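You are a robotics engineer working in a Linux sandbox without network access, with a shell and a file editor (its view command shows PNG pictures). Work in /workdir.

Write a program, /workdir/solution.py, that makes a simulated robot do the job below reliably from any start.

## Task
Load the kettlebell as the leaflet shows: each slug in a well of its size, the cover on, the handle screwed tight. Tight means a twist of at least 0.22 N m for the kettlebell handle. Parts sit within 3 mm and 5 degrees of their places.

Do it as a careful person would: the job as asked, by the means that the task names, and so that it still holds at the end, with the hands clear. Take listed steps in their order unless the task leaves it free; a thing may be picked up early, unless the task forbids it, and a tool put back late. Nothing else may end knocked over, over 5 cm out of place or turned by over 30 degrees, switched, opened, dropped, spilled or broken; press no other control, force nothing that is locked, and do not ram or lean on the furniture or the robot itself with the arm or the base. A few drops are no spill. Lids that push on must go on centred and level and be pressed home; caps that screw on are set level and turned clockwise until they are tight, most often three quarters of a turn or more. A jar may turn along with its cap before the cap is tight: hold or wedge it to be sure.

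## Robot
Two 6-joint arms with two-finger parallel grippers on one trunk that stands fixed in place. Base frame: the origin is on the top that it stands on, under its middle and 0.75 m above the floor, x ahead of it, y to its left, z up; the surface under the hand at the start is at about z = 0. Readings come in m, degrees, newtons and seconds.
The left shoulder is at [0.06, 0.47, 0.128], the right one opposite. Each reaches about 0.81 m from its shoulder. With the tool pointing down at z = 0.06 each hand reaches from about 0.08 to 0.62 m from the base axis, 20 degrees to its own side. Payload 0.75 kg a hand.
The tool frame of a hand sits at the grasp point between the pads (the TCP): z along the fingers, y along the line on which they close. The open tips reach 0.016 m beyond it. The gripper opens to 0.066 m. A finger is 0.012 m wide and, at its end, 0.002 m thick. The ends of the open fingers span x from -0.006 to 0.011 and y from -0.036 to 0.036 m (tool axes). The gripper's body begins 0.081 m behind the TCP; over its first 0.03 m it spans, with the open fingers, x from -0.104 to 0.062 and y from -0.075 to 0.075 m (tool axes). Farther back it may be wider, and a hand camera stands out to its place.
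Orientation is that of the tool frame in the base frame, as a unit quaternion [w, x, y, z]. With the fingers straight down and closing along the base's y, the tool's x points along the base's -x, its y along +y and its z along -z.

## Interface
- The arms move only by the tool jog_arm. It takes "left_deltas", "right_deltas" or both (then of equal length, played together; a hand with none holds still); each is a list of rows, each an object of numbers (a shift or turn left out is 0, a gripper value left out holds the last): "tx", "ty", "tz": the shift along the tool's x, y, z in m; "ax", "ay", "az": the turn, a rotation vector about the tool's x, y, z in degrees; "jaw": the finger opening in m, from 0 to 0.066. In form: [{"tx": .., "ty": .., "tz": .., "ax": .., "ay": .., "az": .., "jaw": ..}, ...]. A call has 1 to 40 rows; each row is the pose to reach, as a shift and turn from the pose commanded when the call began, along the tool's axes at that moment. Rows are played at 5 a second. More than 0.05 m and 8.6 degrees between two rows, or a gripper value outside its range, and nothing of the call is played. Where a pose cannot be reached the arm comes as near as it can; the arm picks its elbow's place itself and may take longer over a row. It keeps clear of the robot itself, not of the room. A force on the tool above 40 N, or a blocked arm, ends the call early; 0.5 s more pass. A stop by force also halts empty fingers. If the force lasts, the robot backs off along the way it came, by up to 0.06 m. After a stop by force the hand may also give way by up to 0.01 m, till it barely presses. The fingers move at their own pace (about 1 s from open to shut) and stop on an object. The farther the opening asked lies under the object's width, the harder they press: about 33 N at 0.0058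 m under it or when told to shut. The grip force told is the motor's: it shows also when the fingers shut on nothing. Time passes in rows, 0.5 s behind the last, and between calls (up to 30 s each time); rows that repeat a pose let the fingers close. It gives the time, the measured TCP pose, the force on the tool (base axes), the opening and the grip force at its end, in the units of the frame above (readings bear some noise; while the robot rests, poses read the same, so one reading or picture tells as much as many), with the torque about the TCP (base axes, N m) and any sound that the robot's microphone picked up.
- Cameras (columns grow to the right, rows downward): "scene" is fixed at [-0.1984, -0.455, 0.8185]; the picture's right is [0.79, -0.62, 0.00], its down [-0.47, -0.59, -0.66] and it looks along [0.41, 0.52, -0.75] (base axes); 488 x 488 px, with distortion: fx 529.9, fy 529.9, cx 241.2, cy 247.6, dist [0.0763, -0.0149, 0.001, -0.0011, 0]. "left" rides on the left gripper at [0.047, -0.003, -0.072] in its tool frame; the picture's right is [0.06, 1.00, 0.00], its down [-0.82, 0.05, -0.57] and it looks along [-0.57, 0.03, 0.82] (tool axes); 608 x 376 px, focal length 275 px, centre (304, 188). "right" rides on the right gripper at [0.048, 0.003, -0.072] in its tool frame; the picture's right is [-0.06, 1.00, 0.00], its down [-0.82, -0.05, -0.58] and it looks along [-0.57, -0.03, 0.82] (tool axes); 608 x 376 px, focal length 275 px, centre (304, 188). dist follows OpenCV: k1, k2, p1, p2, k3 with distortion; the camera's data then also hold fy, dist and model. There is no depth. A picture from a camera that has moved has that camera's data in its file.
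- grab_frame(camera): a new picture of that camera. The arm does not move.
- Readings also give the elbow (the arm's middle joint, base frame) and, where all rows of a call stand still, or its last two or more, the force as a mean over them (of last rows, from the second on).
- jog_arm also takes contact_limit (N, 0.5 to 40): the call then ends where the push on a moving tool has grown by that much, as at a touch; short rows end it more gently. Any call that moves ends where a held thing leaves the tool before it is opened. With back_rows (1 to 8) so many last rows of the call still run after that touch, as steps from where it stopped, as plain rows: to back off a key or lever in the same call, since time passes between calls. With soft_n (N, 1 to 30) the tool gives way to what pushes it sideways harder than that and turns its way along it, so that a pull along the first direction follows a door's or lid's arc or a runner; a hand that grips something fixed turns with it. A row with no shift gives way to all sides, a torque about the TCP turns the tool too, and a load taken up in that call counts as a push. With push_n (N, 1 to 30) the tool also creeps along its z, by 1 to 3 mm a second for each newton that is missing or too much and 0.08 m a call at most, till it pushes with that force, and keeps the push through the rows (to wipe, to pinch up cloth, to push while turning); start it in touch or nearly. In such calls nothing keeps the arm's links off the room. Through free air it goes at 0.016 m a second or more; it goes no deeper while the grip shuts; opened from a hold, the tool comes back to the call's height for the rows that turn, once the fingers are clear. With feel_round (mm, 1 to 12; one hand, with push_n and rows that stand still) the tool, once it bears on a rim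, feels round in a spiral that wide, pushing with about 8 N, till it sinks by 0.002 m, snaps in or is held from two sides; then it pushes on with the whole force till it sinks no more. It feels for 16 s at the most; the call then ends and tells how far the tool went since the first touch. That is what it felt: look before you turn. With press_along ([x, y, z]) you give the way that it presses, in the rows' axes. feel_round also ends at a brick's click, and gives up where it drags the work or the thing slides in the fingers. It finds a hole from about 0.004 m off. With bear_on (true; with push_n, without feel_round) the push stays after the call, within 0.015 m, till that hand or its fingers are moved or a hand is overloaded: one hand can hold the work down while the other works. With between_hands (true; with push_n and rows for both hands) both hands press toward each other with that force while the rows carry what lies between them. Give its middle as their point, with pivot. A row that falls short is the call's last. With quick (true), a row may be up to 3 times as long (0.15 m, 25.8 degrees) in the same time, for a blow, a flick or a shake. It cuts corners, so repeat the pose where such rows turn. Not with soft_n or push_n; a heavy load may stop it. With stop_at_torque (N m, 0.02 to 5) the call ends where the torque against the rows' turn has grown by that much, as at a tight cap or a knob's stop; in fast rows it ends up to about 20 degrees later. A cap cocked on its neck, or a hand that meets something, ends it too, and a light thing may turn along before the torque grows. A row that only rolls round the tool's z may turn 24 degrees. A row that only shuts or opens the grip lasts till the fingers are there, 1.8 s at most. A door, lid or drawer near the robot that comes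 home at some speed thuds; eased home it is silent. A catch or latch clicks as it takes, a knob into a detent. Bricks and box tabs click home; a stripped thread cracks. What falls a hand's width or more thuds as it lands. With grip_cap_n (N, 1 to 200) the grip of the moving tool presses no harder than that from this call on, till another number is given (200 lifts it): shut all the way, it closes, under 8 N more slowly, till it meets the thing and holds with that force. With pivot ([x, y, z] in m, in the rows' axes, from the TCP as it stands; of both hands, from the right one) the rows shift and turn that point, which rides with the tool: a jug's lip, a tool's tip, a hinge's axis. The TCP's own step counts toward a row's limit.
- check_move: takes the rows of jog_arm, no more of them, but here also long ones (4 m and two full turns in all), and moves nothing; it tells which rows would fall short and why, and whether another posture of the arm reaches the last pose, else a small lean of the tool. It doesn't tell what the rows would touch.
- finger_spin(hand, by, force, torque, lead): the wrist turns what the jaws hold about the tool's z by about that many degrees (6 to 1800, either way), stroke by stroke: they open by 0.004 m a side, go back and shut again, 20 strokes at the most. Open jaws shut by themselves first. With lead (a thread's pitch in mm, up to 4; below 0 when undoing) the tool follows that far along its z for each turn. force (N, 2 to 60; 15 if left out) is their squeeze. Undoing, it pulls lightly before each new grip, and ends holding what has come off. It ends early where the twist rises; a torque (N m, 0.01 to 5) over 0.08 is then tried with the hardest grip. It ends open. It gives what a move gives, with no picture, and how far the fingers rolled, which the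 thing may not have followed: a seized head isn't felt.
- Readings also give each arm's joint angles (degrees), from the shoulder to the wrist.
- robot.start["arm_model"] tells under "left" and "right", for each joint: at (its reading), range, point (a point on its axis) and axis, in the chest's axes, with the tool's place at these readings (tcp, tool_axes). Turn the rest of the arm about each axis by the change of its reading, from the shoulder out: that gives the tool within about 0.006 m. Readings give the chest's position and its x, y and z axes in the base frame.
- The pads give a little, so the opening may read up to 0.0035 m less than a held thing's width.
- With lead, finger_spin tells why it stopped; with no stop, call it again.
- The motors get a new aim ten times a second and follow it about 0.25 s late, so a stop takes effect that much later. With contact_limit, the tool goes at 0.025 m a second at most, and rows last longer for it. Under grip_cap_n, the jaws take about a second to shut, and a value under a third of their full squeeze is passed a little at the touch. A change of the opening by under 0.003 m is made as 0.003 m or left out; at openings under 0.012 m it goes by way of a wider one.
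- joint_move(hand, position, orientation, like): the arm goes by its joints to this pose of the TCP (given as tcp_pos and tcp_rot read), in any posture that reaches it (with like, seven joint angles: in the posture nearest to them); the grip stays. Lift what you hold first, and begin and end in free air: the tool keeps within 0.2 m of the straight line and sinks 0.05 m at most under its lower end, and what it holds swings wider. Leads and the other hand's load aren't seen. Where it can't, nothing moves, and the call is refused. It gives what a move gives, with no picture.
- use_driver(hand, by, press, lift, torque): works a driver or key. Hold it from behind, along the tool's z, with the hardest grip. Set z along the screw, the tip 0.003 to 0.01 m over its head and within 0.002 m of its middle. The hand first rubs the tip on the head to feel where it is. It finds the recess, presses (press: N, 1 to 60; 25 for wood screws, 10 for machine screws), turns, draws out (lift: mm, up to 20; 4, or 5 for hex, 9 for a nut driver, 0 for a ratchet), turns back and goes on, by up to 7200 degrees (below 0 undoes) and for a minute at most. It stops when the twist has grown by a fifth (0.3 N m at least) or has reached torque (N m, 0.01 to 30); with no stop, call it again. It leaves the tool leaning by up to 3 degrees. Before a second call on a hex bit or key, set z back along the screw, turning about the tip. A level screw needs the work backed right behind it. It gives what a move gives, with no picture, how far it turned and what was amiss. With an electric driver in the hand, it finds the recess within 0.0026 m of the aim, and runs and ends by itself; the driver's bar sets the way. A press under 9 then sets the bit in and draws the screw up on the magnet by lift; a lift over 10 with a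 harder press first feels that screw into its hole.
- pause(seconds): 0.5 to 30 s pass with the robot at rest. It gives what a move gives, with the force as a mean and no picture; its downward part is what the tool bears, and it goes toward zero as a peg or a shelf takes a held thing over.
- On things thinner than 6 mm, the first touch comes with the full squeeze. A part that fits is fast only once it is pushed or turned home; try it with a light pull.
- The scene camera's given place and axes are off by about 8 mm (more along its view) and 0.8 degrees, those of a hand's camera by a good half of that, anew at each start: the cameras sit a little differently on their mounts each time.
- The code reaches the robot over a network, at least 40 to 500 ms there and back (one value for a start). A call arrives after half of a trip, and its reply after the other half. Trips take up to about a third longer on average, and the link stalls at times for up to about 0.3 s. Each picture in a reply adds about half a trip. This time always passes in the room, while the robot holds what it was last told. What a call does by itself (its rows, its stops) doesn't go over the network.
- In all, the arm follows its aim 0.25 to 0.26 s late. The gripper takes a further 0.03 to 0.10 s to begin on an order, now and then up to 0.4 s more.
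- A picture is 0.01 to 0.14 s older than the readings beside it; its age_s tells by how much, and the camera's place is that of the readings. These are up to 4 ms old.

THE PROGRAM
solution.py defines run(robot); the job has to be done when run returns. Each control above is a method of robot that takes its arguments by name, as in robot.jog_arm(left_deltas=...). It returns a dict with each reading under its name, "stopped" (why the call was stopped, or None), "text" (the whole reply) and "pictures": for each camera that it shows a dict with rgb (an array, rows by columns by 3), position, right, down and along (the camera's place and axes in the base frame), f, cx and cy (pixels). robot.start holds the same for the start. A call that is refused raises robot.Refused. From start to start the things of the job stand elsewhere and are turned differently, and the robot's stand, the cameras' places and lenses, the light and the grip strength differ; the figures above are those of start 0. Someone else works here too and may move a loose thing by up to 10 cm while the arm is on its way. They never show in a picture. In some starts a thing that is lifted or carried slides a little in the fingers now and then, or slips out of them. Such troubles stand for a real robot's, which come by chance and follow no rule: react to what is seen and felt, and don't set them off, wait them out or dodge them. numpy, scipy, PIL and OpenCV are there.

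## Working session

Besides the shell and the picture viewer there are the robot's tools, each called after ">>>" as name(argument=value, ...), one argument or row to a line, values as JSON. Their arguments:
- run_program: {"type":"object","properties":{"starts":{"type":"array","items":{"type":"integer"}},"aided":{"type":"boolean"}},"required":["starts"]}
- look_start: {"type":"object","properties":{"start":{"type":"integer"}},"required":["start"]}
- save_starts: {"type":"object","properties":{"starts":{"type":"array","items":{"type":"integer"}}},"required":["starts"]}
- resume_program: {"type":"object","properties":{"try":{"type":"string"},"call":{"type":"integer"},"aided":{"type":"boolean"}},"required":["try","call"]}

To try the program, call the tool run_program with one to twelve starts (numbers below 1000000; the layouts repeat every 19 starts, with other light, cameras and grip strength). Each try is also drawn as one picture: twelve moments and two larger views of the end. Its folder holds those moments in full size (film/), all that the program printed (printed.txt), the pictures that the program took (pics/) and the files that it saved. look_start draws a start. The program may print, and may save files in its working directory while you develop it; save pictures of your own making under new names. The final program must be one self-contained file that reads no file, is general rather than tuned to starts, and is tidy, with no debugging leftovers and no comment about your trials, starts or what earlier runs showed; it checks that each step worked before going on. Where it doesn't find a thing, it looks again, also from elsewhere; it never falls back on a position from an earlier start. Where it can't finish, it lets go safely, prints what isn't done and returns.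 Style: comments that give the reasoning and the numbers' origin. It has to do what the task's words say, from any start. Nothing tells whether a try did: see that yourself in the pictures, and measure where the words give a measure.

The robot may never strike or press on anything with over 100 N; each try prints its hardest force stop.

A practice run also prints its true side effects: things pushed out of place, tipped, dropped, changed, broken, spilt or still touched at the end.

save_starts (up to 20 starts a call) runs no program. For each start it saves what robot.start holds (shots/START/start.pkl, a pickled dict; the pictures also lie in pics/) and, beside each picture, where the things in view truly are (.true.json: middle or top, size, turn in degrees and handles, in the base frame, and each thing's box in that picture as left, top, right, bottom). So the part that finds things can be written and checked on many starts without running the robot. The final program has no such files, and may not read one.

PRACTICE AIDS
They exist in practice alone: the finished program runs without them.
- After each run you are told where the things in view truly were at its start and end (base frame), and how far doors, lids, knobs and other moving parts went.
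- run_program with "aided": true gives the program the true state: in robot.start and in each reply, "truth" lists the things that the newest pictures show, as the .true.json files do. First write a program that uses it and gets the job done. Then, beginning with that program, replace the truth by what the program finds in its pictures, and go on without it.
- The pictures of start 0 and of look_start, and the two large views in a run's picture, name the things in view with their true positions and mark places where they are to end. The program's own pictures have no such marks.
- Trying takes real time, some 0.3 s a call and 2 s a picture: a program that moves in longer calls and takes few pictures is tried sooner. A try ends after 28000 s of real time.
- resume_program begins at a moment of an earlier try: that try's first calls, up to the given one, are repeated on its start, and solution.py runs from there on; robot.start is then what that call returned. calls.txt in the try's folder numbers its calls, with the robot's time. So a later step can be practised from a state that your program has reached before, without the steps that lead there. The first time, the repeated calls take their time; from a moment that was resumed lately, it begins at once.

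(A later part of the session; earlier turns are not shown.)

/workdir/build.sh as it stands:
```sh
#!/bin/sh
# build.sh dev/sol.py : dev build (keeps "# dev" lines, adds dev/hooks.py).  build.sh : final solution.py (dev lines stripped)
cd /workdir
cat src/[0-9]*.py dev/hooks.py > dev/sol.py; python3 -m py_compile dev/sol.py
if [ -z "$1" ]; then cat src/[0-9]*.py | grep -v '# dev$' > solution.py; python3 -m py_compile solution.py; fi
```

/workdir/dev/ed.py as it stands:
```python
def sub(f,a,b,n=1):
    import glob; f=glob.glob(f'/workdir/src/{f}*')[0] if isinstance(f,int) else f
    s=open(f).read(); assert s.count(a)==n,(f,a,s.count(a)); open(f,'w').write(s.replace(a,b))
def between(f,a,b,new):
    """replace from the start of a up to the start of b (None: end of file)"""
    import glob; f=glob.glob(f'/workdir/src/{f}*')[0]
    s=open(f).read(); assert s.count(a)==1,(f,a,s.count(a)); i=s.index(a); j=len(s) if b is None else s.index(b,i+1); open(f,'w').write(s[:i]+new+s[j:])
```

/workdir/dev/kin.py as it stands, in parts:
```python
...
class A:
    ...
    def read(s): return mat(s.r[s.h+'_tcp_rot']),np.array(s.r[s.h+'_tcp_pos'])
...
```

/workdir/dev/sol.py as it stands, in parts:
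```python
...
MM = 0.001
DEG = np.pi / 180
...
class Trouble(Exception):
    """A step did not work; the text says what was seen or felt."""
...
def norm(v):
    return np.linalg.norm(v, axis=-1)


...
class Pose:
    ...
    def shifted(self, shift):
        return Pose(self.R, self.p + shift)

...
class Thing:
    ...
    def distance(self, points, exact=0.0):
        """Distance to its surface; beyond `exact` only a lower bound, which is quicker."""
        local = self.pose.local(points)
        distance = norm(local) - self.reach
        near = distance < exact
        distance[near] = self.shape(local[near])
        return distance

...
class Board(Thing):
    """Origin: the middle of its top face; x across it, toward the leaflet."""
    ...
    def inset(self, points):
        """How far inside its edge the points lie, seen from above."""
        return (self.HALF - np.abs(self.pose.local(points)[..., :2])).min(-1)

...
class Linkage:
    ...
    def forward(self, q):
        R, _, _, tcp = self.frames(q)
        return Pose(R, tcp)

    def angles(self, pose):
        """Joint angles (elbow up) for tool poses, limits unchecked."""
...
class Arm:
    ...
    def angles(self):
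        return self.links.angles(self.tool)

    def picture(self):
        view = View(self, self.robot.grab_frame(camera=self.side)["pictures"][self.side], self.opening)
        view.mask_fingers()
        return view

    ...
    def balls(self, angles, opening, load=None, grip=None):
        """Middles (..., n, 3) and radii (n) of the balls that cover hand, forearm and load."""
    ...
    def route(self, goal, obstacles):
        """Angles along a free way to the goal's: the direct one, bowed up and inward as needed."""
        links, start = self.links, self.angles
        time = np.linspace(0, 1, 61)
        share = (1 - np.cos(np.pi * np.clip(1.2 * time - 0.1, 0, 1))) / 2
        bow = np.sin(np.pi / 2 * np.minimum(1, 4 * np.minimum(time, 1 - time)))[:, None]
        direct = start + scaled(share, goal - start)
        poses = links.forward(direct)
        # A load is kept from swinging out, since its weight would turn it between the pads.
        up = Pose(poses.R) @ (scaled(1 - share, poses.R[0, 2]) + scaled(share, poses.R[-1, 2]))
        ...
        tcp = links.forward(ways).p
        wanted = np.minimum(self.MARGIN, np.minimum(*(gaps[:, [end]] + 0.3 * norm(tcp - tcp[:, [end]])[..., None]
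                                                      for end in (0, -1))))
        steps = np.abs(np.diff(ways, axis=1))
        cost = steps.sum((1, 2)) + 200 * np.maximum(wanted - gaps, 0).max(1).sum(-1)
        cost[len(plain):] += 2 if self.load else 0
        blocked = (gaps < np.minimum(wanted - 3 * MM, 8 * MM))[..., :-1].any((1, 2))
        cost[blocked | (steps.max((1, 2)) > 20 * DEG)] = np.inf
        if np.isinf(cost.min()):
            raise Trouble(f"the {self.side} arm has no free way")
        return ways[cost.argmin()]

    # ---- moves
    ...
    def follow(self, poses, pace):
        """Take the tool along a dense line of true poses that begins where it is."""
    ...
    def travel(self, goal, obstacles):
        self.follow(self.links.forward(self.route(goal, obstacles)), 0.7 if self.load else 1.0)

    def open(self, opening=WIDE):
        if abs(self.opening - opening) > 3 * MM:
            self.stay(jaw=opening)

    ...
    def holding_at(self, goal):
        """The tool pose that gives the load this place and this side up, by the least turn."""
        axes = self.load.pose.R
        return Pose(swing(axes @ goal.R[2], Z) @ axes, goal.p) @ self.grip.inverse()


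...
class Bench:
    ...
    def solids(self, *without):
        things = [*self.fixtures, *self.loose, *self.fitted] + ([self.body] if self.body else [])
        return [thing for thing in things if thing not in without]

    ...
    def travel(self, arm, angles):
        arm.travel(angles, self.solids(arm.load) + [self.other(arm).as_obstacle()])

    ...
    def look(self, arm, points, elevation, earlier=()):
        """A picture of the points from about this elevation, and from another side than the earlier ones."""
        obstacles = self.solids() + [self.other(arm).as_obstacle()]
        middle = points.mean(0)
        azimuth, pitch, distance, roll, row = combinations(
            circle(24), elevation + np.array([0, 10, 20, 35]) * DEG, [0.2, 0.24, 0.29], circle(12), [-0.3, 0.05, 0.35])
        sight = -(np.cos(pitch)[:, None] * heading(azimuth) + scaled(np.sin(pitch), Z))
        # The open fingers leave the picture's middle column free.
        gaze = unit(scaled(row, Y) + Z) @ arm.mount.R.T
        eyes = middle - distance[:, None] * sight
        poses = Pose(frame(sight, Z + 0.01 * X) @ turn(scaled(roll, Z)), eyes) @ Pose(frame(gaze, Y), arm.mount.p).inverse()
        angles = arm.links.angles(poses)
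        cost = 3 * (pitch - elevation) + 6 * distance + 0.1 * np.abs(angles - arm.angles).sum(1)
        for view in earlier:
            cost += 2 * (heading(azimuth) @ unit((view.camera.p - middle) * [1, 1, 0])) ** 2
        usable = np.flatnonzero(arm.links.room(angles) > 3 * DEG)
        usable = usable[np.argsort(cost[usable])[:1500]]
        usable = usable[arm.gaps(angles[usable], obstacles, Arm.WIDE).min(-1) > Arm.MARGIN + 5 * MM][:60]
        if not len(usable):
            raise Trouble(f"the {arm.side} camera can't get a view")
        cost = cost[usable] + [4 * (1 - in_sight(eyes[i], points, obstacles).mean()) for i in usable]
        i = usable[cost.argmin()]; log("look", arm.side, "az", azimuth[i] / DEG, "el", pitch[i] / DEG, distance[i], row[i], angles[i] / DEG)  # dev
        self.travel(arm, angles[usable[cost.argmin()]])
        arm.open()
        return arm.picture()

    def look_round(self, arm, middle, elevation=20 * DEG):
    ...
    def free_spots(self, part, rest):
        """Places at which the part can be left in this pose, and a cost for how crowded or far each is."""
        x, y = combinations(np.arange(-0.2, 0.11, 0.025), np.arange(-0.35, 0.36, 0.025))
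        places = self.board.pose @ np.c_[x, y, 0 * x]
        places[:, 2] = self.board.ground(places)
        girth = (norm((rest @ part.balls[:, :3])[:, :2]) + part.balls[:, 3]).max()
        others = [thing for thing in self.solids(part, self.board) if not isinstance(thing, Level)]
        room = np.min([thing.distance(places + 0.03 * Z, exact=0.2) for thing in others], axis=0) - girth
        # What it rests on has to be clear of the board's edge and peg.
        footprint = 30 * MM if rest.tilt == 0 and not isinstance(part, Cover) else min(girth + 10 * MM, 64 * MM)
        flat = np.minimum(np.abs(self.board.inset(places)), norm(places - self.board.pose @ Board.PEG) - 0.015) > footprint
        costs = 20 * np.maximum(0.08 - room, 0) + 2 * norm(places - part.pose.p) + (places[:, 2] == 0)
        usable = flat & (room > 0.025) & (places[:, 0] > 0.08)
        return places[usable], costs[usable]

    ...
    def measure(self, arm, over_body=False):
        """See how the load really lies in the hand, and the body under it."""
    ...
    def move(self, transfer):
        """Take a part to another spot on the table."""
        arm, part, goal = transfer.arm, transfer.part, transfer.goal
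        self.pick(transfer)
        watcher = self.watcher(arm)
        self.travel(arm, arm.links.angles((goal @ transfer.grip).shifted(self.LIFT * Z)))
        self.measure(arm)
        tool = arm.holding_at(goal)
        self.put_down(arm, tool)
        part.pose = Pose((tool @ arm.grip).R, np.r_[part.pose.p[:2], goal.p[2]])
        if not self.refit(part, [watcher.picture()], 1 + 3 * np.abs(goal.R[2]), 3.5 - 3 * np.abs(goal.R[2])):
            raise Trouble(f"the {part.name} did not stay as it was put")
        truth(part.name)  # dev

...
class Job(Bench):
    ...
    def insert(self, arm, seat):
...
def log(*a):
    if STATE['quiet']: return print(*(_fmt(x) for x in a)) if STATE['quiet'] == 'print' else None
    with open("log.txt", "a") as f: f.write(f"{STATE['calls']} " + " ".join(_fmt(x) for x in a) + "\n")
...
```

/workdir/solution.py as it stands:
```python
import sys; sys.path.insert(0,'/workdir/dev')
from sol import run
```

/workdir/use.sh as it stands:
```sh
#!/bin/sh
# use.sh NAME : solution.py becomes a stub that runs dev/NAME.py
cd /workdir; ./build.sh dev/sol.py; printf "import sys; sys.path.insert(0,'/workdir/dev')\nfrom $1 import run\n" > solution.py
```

```bash
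cd /workdir && python3 - <<'E'
import sys; sys.path.insert(0,'/workdir/dev')
from ed import *
between(70,'''        girth = (norm((rest''','''        costs = 20 * np.maximum''','''        middles, radii = rest @ part.balls[:, :3], part.balls[:, 3]
        extents = norm(middles[:, :2]) + radii
        others = [thing for thing in self.solids(part, self.board) if not isinstance(thing, Level)]
        room = np.min([thing.distance(places + 0.03 * Z, exact=0.2) for thing in others], axis=0) - extents.max()
        # Its underside has to be clear of the board's edge and peg; a large part may overhang a little.
        footprint = min(extents[middles[:, 2] - radii < 5 * MM].max() + 12 * MM, 64 * MM)
        flat = np.minimum(np.abs(self.board.inset(places)), norm(places - self.board.pose @ Board.PEG) - 0.01) > footprint
''')
sub(70,'''        i = usable[cost.argmin()]; log("look", arm.side, "az", azimuth[i] / DEG, "el", pitch[i] / DEG, distance[i], row[i], angles[i] / DEG)  # dev
        self.travel(arm, angles[usable[cost.argmin()]])
        arm.open()
        return arm.picture()
''','''        for i in usable[np.argsort(cost)][::5]:
            if arm.route(angles[i], obstacles) is not None:
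                log("look", arm.side, "az", azimuth[i] / DEG, "el", pitch[i] / DEG, distance[i], row[i], angles[i] / DEG)  # dev
                self.travel(arm, angles[i])
                return arm.picture()
        raise Trouble(f"the {arm.side} camera can't get a view")
''')
sub(70,'''        if not len(usable):
            raise Trouble(f"the {arm.side} camera can't get a view")
''','')
sub(60,'''        if np.isinf(cost.min()):
            raise Trouble(f"the {self.side} arm has no free way")
        return ways[cost.argmin()]
''','''        return ways[cost.argmin()] if np.isfinite(cost.min()) else None
''')
sub(60,'''the direct one, bowed up and inward as needed."""''','''the direct one, bowed up and inward as needed; or None."""''')
sub(60,'''        self.follow(self.links.forward(self.route(goal, obstacles)), 0.7 if self.load else 1.0)
''','''        way = self.route(goal, obstacles)
        if way is None:
            raise Trouble(f"the {self.side} arm has no free way")
        self.follow(self.links.forward(way), 0.7 if self.load else 1.0)
''')
between(70,'''        watcher = self.watcher(arm)
        self.travel(arm, arm.links.angles((goal''','''        tool = arm.holding_at(goal)''','''        self.travel(arm, arm.links.angles((goal @ transfer.grip).shifted(self.LIFT * Z)))
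        # Only what is to stand has to be set down exactly.
        watcher = arm
        if goal.tilt < 30 * DEG:
            watcher = self.watcher(arm)
            self.measure(arm)
''')
E
./build.sh x; cd dev; OMP_NUM_THREADS=1 python3 dry.py 008_start30; cd ..; ./use.sh sol
cat > dev/sum.sh <<'E'
#!/bin/bash
# sum.sh RUN : short digest of each start's log
cd /workdir; for d in runs/$1_*; do python3 - $d <<'P'
import sys,re
d=sys.argv[1]; L=open(d+'/log.txt').read().split('\n'); n=lambda s:[float(x) for x in re.findall(r'-?\d+\.?\d*',s)]
out=[]
for l in L:
    w=l.split()
    if len(w)<2: continue
    if w[1]=='PICK': out.append(f"| {w[0]} {w[2][:2]}{'L' if ' left ' in l else 'R'}")
    elif w[1]=='grip': v=n(l); out.append(f"g{v[1]:.2f}"+(f"(slid {max(map(abs,v[6:9])):.0f}mm {v[9]:.0f}d)" if max(map(abs,v[6:9]))>3.5 or v[9]>4 else ''))
    elif w[1]=='in': v=n(l); out.append('in' if v[3]<-4 else 'MISS')
    elif w[1]=='put': out.append(f'put{n(l)[-1]:.0f}N')
    elif w[1]=='sits': v=n(l); out.append(('s' if w[2]=='True' else 'NOTSIT')+f'{v[3]:.1f}')
    elif w[1]=='TROUBLE': out.append(f"\n   !!{l[:130]}\n  ")
    elif w[1]=='SURVEY': out.append(f"survey{l.count('[')//2-1}")
    elif w[1]=='>>' and 'torque grew' not in l: out.append(f'[{l[:110]}]')
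st=[l for l in L if ' stroke ' in l]
print(d[5:],*out,'strokes',len(st))
P
done
E
chmod +x dev/sum.sh
```

```text
start30 stR10>10:0.1 stL10>10:0.2 stR10>10:0.2 brR20>20:0.2 brL40>50:1.5 brL20>20:0.3 coR16>8:0.7 haL16>11_:5.2 haL36>61:4.4 haL19>19:0.9 187 403 34
```

>>> run_program(
  starts=[42,43,49,50,52,39],
  aided=true,
)

```text
start 42: the program ran to its end; ended at 719 s after 352 calls; force stops 0; side effects: none; picture: runs/014_start42/film.png
truly, at the start (base frame, m): kettlebell body middle [0.259, 0.044, 0.075], turned -169.0 degrees; thick steel slug middle [0.052, 0.264, 0.014], turned -87.0 degrees; thin brass slug middle [0.125, 0.077, 0.046], turned -95.0 degrees; thick steel slug middle [0.224, 0.228, 0.046], turned -88.0 degrees; thick steel slug middle [0.245, -0.084, 0.046], turned 175.0 degrees; thin brass slug middle [0.396, -0.158, 0.011], turned -108.0 degrees; kettlebell cover middle [0.123, -0.149, 0.035], turned 82.0 degrees; kettlebell handle middle [0.3, -0.135, 0.074], turned -88.0 degrees; kettlebell leaflet middle [0.508, -0.013, 0.133], turned -81.0 degrees; kettlebell board middle [0.225, 0.028, 0.011], turned -88.0 degrees; red gym shorts middle [0.342, 0.48, 0.032], its own corners (two of the hem, then the upper outer ends) [[0.299, 0.484, 0.001], [0.32, 0.362, 0.002], [0.426, 0.37, 0.006], [0.438, 0.5, 0.002]], the middle of its top edge [0.377, 0.408, 0.001], 18% lying open
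truly, at the end (base frame, m): kettlebell body middle [0.259, 0.043, 0.075], turned -169.0 degrees; kettlebell cover middle [0.259, 0.043, 0.103], turned 68.0 degrees; kettlebell handle middle [0.259, 0.043, 0.188], turned -176.0 degrees
The kettlebell is loaded and its handle is tight.

start 43: the program ran to its end; ended at 809 s after 348 calls; force stops 0; side effects: none; picture: runs/014_start43/film.png
truly, at the start (base frame, m): kettlebell body middle [0.295, -0.007, 0.075], turned -97.0 degrees; thick steel slug middle [0.227, 0.277, 0.034], turned 70.0 degrees; thin brass slug middle [0.278, 0.252, 0.046], turned 112.0 degrees; thick steel slug middle [0.45, 0.038, 0.046], turned -30.0 degrees; thick steel slug middle [0.493, -0.071, 0.014], turned -97.0 degrees; thin brass slug middle [0.372, 0.08, 0.046], turned -102.0 degrees; kettlebell cover middle [0.217, -0.199, 0.035], turned 136.0 degrees; kettlebell handle middle [0.384, -0.184, 0.074], turned -97.0 degrees; kettlebell board middle [0.335, -0.012, 0.011], turned -97.0 degrees; kettlebell leaflet middle [0.628, -0.032, 0.133], turned -94.0 degrees; red gym shorts middle [0.547, 0.429, 0.032], its own corners (two of the hem, then the upper outer ends) [[0.505, 0.442, 0.001], [0.501, 0.318, 0.002], [0.607, 0.304, 0.006], [0.645, 0.43, 0.002]], the middle of its top edge [0.567, 0.352, 0.001], 18% lying open
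truly, at the end (base frame, m): kettlebell body middle [0.295, -0.008, 0.075], turned -99.0 degrees; kettlebell cover middle [0.295, -0.008, 0.103], turned 135.0 degrees; kettlebell handle middle [0.295, -0.008, 0.188], turned -88.0 degrees; red gym shorts middle [0.547, 0.429, 0.032], its own corners (two of the hem, then the upper outer ends) [[0.505, 0.442, 0.001], [0.501, 0.318, 0.002], [0.607, 0.304, 0.006], [0.645, 0.43, 0.002]], the middle of its top edge [0.567, 0.352, 0.001], 18% lying open
The kettlebell is loaded and its handle is tight.

start 49: the program ran to its end; ended at 788 s after 385 calls; force stops 0; side effects: none; picture: runs/014_start49/film.png
truly, at the start (base frame, m): kettlebell body middle [0.292, 0.001, 0.075], turned -91.0 degrees; thick steel slug middle [0.265, -0.116, 0.046], turned 176.0 degrees; thin brass slug middle [0.158, 0.207, 0.011], turned -93.0 degrees; thick steel slug middle [0.409, -0.088, 0.046], turned -9.0 degrees; thick steel slug middle [0.313, 0.111, 0.046], turned 15.0 degrees; thin brass slug middle [0.391, -0.016, 0.046], turned -19.0 degrees; kettlebell cover middle [0.231, -0.234, 0.033], turned -70.0 degrees; kettlebell handle middle [0.451, 0.06, 0.031], turned 91.0 degrees; kettlebell board middle [0.332, 0.0, 0.011], turned -91.0 degrees; kettlebell leaflet middle [0.592, -0.004, 0.133], turned -91.0 degrees; red gym shorts middle [0.481, 0.478, 0.032], its own corners (two of the hem, then the upper outer ends) [[0.438, 0.486, 0.001], [0.451, 0.363, 0.002], [0.557, 0.363, 0.006], [0.578, 0.492, 0.002]], the middle of its top edge [0.511, 0.404, 0.001], 18% lying open
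truly, at the end (base frame, m): kettlebell body middle [0.301, 0.003, 0.075], turned -102.0 degrees; kettlebell cover middle [0.301, 0.004, 0.103], turned -83.0 degrees; kettlebell handle middle [0.301, 0.003, 0.188], turned 50.0 degrees; red gym shorts middle [0.481, 0.478, 0.032], its own corners (two of the hem, then the upper outer ends) [[0.438, 0.486, 0.001], [0.451, 0.363, 0.002], [0.557, 0.363, 0.006], [0.578, 0.492, 0.002]], the middle of its top edge [0.511, 0.404, 0.001], 18% lying open
Trouble: the handle is not where it was.
The kettlebell is loaded and its handle is tight.

start 50: the program ran to its end; ended at 697 s after 328 calls; force stops 0; side effects: none; picture: runs/014_start50/film.png
truly, at the start (base frame, m): kettlebell body middle [0.318, -0.119, 0.075], turned 48.0 degrees; thick steel slug middle [0.088, 0.084, 0.014], turned 95.0 degrees; thin brass slug middle [0.152, 0.032, 0.046], turned -35.0 degrees; thick steel slug middle [0.255, 0.088, 0.046], turned -7.0 degrees; thick steel slug middle [0.331, 0.077, 0.046], turned -77.0 degrees; thin brass slug middle [0.388, 0.038, 0.046], turned -41.0 degrees; kettlebell cover middle [0.243, -0.356, 0.035], turned 77.0 degrees; kettlebell handle middle [0.382, -0.337, 0.025], turned 93.0 degrees; kettlebell board middle [0.278, -0.121, 0.011], turned -90.0 degrees; red gym shorts middle [0.434, 0.359, 0.032], its own corners (two of the hem, then the upper outer ends) [[0.39, 0.366, 0.001], [0.406, 0.243, 0.002], [0.512, 0.246, 0.006], [0.53, 0.376, 0.002]], the middle of its top edge [0.466, 0.286, 0.001], 18% lying open; kettlebell leaflet middle [0.55, -0.125, 0.133], turned -89.0 degrees
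truly, at the end (base frame, m): kettlebell body middle [0.318, -0.119, 0.075], turned 48.0 degrees; kettlebell cover middle [0.317, -0.119, 0.103], turned 107.0 degrees; kettlebell handle middle [0.318, -0.119, 0.188], turned -177.0 degrees; red gym shorts middle [0.434, 0.359, 0.032], its own corners (two of the hem, then the upper outer ends) [[0.39, 0.366, 0.001], [0.406, 0.243, 0.002], [0.512, 0.246, 0.006], [0.53, 0.376, 0.002]], the middle of its top edge [0.466, 0.286, 0.001], 18% lying open; kettlebell leaflet middle [0.55, -0.125, 0.133], turned -89.0 degrees
The kettlebell is loaded and its handle is tight.

start 52: the program ran to its end; ended at 706 s after 321 calls; force stops 0; side effects: none; picture: runs/014_start52/film.png
truly, at the start (base frame, m): kettlebell body middle [0.188, -0.019, 0.075], turned -95.0 degrees; thick steel slug middle [0.113, 0.14, 0.046], turned -37.0 degrees; thin brass slug middle [0.107, 0.241, 0.034], turned 134.0 degrees; thick steel slug middle [0.361, 0.104, 0.046], turned -44.0 degrees; thick steel slug middle [0.337, -0.194, 0.046], turned 46.0 degrees; thin brass slug middle [0.408, 0.156, 0.03], turned -162.0 degrees; kettlebell cover middle [0.207, -0.257, 0.035], turned -175.0 degrees; kettlebell handle middle [0.329, -0.079, 0.024], turned -107.0 degrees; kettlebell leaflet middle [0.493, -0.045, 0.133], turned -96.0 degrees; kettlebell board middle [0.228, -0.022, 0.011], turned -95.0 degrees; red gym shorts middle [0.424, 0.427, 0.032], its own corners (two of the hem, then the upper outer ends) [[0.382, 0.438, 0.001], [0.383, 0.314, 0.002], [0.488, 0.304, 0.006], [0.522, 0.431, 0.002]], the middle of its top edge [0.447, 0.35, 0.001], 18% lying open
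truly, at the end (base frame, m): kettlebell body middle [0.188, -0.019, 0.075], turned -95.0 degrees; kettlebell cover middle [0.188, -0.018, 0.103], turned -160.0 degrees; kettlebell handle middle [0.188, -0.019, 0.188], turned -101.0 degrees; red gym shorts middle [0.424, 0.427, 0.032], its own corners (two of the hem, then the upper outer ends) [[0.382, 0.438, 0.001], [0.383, 0.314, 0.002], [0.488, 0.304, 0.006], [0.522, 0.431, 0.002]], the middle of its top edge [0.447, 0.35, 0.001], 18% lying open
The kettlebell is loaded and its handle is tight.

start 39: the program ran to its end; ended at 1014 s after 430 calls; force stops 0; side effects: none; picture: runs/014_start39/film.png
truly, at the start (base frame, m): kettlebell body middle [0.223, 0.0, 0.075], turned -96.0 degrees; thick steel slug middle [0.326, 0.295, 0.014], turned 177.0 degrees; thin brass slug middle [0.252, 0.273, 0.034], turned -109.0 degrees; thick steel slug middle [0.258, 0.185, 0.046], turned -118.0 degrees; thick steel slug middle [0.374, 0.049, 0.046], turned -65.0 degrees; thin brass slug middle [0.324, 0.033, 0.046], turned -53.0 degrees; kettlebell cover middle [0.183, -0.249, 0.035], turned 121.0 degrees; kettlebell handle middle [0.341, -0.183, 0.029], turned -117.0 degrees; kettlebell board middle [0.263, -0.004, 0.011], turned -96.0 degrees; kettlebell leaflet middle [0.521, -0.03, 0.133], turned -96.0 degrees; red gym shorts middle [0.467, 0.441, 0.032], its own corners (two of the hem, then the upper outer ends) [[0.425, 0.453, 0.001], [0.424, 0.33, 0.002], [0.529, 0.318, 0.006], [0.565, 0.443, 0.002]], the middle of its top edge [0.488, 0.364, 0.001], 18% lying open
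truly, at the end (base frame, m): kettlebell body middle [0.222, 0.0, 0.075], turned -96.0 degrees; kettlebell cover middle [0.222, -0.001, 0.103], turned 135.0 degrees; kettlebell handle middle [0.222, 0.0, 0.188], turned -147.0 degrees; red gym shorts middle [0.467, 0.441, 0.032], its own corners (two of the hem, then the upper outer ends) [[0.425, 0.453, 0.001], [0.424, 0.33, 0.002], [0.529, 0.318, 0.006], [0.565, 0.443, 0.002]], the middle of its top edge [0.488, 0.364, 0.001], 18% lying open
Trouble: no steel slug was found.
The kettlebell is loaded and its handle is tight.
```

```bash
cd /workdir; dev/sum.sh 014
```

```text
014_start39 survey6 survey6 | 68 stL g0.82 MISS g0.85 in s0.2 | 101 stL g0.88 in s1.1 
   !!123 TROUBLE no steel slug was found advance
   survey4 survey5 | 190 stL g0.75 put7N | 209 stL g0.88 in s0.9 | 230 brL g0.86 in s0.5 | 253 brL g0.85 MISS g0.84 in s-0.8 | 282 coR g0.72 in s0.0 | 310 haR g0.49(slid 24mm 10d) put7N | 332 haR g0.51 in s0.0 s0.8 strokes 8
014_start42 survey7 | 34 stL g0.85 in s0.6 | 56 stR g0.89(slid 14mm 2d) in s0.1 | 80 stL g0.80 put20N | 100 stL g0.86 in s0.4 | 127 brR g0.81 in s0.8 | 150 haL g0.50 put20N | 173 brR g0.79 put9N | 193 brR g0.88 in s0.0 | 216 coR g0.64 in s-0.7 | 247 haL g0.65 in s0.5 s1.0 strokes 9
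014_start43 survey7 | 34 stL g0.89 in s-4.0 s0.4 | 63 stL g0.88 MISS g0.86 MISS g0.83 in s1.0 | 100 stR put10N | 118 stL g0.89 put14N | 139 stL g0.87 MISS g0.87 in s1.2 | 168 brL g0.88 in s-0.0 | 192 brL g0.88 in s-0.4 | 213 coR g0.64 in s-0.3 | 245 haR g0.62 in s0.4 s0.4 strokes 9
014_start49 survey7 | 34 stR g0.88 MISS g0.86 in s0.7 | 61 stL g0.90 in s0.0 | 87 stR g0.86 MISS g0.81 in s0.3 | 118 brR g0.88 in s-0.0 | 142 brL g0.88 put14N | 162 brL g0.84 in s-0.3 | 182 coR g0.60 in s-0.6 | 213 haL 
   !!215 TROUBLE the handle is not where it was advance>move>pick
   survey1 | 248 haL put13N | 267 haL g0.66(slid 7mm 1d) put9N | 289 haL g0.61 in s-0.2 s-0.8 strokes 8
014_start50 survey7 | 34 stR g0.83 in s0.7 | 54 stR g0.86 in s0.4 | 74 stL put10N | 91 stL g0.76 put4N | 110 stR g0.86 in s-0.9 | 136 brR g0.84 in s-1.3 | 159 brR g0.86 in s-0.5 | 179 coR g0.64 in s0.3 | 206 haR g0.62(slid 4mm 1d) put6N | 230 haR g0.62 in s0.3 s0.9 strokes 8
014_start52 survey7 | 34 stL g0.86 in s1.2 | 56 stR g0.88 in s0.8 | 82 stL g0.83 in s0.2 | 108 brL g0.89 in s-0.1 | 129 brL g0.79 put12N | 147 brL g0.82 in s0.2 | 172 coR g0.60 in s-1.2 | 201 haR g0.63 put10N | 224 haR g0.63 in s0.2 s1.0 strokes 8
```

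```bash
cd /workdir && ls && wc -l src/*.py dev/*.py && cat build.sh use.sh dev/sum.sh
```

```text
build.sh
dev
pics
runs
shots
solution.py
src
start0
tools_sheet.py
use.sh
v
   192 src/10_geometry.py
   371 src/20_things.py
    92 src/30_arm_model.py
   184 src/40_vision.py
   124 src/50_search.py
   229 src/55_parts.py
   201 src/60_arm.py
   340 src/70_bench.py
   239 src/80_job.py
    14 dev/a1.py
    13 dev/a2.py
     8 dev/a3.py
    11 dev/base.py
     6 dev/collect.py
    31 dev/dry.py
     7 dev/ed.py
    48 dev/fing.py
    35 dev/fit0.py
   102 dev/fit1.py
    49 dev/fit2.py
    13 dev/fit3.py
    51 dev/hooks.py
    37 dev/kin.py
    30 dev/lag.py
    25 dev/lag2.py
    73 dev/off.py
    14 dev/plan.py
    45 dev/shape.py
  2023 dev/sol.py
    27 dev/survey_opt.py
     9 dev/t1.py
    18 dev/t10.py
    11 dev/t11.py
    16 dev/t2.py
    75 dev/t3.py
    14 dev/t4.py
    18 dev/t5.py
    21 dev/t6.py
     6 dev/t7.py
    17 dev/t8.py
    35 dev/t9.py
     6 dev/tile.py
    42 dev/x1.py
    15 dev/x2.py
    31 dev/x3.py
    37 dev/x4.py
    26 dev/x5.py
    25 dev/x6.py
  5056 total
#!/bin/sh
# build.sh dev/sol.py : dev build (keeps "# dev" lines, adds dev/hooks.py).  build.sh : final solution.py (dev lines stripped)
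cd /workdir
cat src/[0-9]*.py dev/hooks.py > dev/sol.py; python3 -m py_compile dev/sol.py
if [ -z "$1" ]; then cat src/[0-9]*.py | grep -v '# dev$' > solution.py; python3 -m py_compile solution.py; fi
#!/bin/sh
# use.sh NAME : solution.py becomes a stub that runs dev/NAME.py
cd /workdir; ./build.sh dev/sol.py; printf "import sys; sys.path.insert(0,'/workdir/dev')\nfrom $1 import run\n" > solution.py
#!/bin/bash
# sum.sh RUN : short digest of each start's log
cd /workdir; for d in runs/$1_*; do python3 - $d <<'P'
import sys,re
d=sys.argv[1]; L=open(d+'/log.txt').read().split('\n'); n=lambda s:[float(x) for x in re.findall(r'-?\d+\.?\d*',s)]
out=[]
for l in L:
    w=l.split()
    if len(w)<2: continue
    if w[1]=='PICK': out.append(f"| {w[0]} {w[2][:2]}{'L' if ' left ' in l else 'R'}")
    elif w[1]=='grip': v=n(l); out.append(f"g{v[1]:.2f}"+(f"(slid {max(map(abs,v[6:9])):.0f}mm {v[9]:.0f}d)" if max(map(abs,v[6:9]))>3.5 or v[9]>4 else ''))
    elif w[1]=='in': v=n(l); out.append('in' if v[3]<-4 else 'MISS')
    elif w[1]=='put': out.append(f'put{n(l)[-1]:.0f}N')
    elif w[1]=='sits': v=n(l); out.append(('s' if w[2]=='True' else 'NOTSIT')+f'{v[3]:.1f}')
    elif w[1]=='TROUBLE': out.append(f"\n   !!{l[:130]}\n  ")
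    elif w[1]=='SURVEY': out.append(f"survey{l.count('[')//2-1}")
    elif w[1]=='>>' and 'torque grew' not in l: out.append(f'[{l[:110]}]')
st=[l for l in L if ' stroke ' in l]
print(d[5:],*out,'strokes',len(st))
P
done
```

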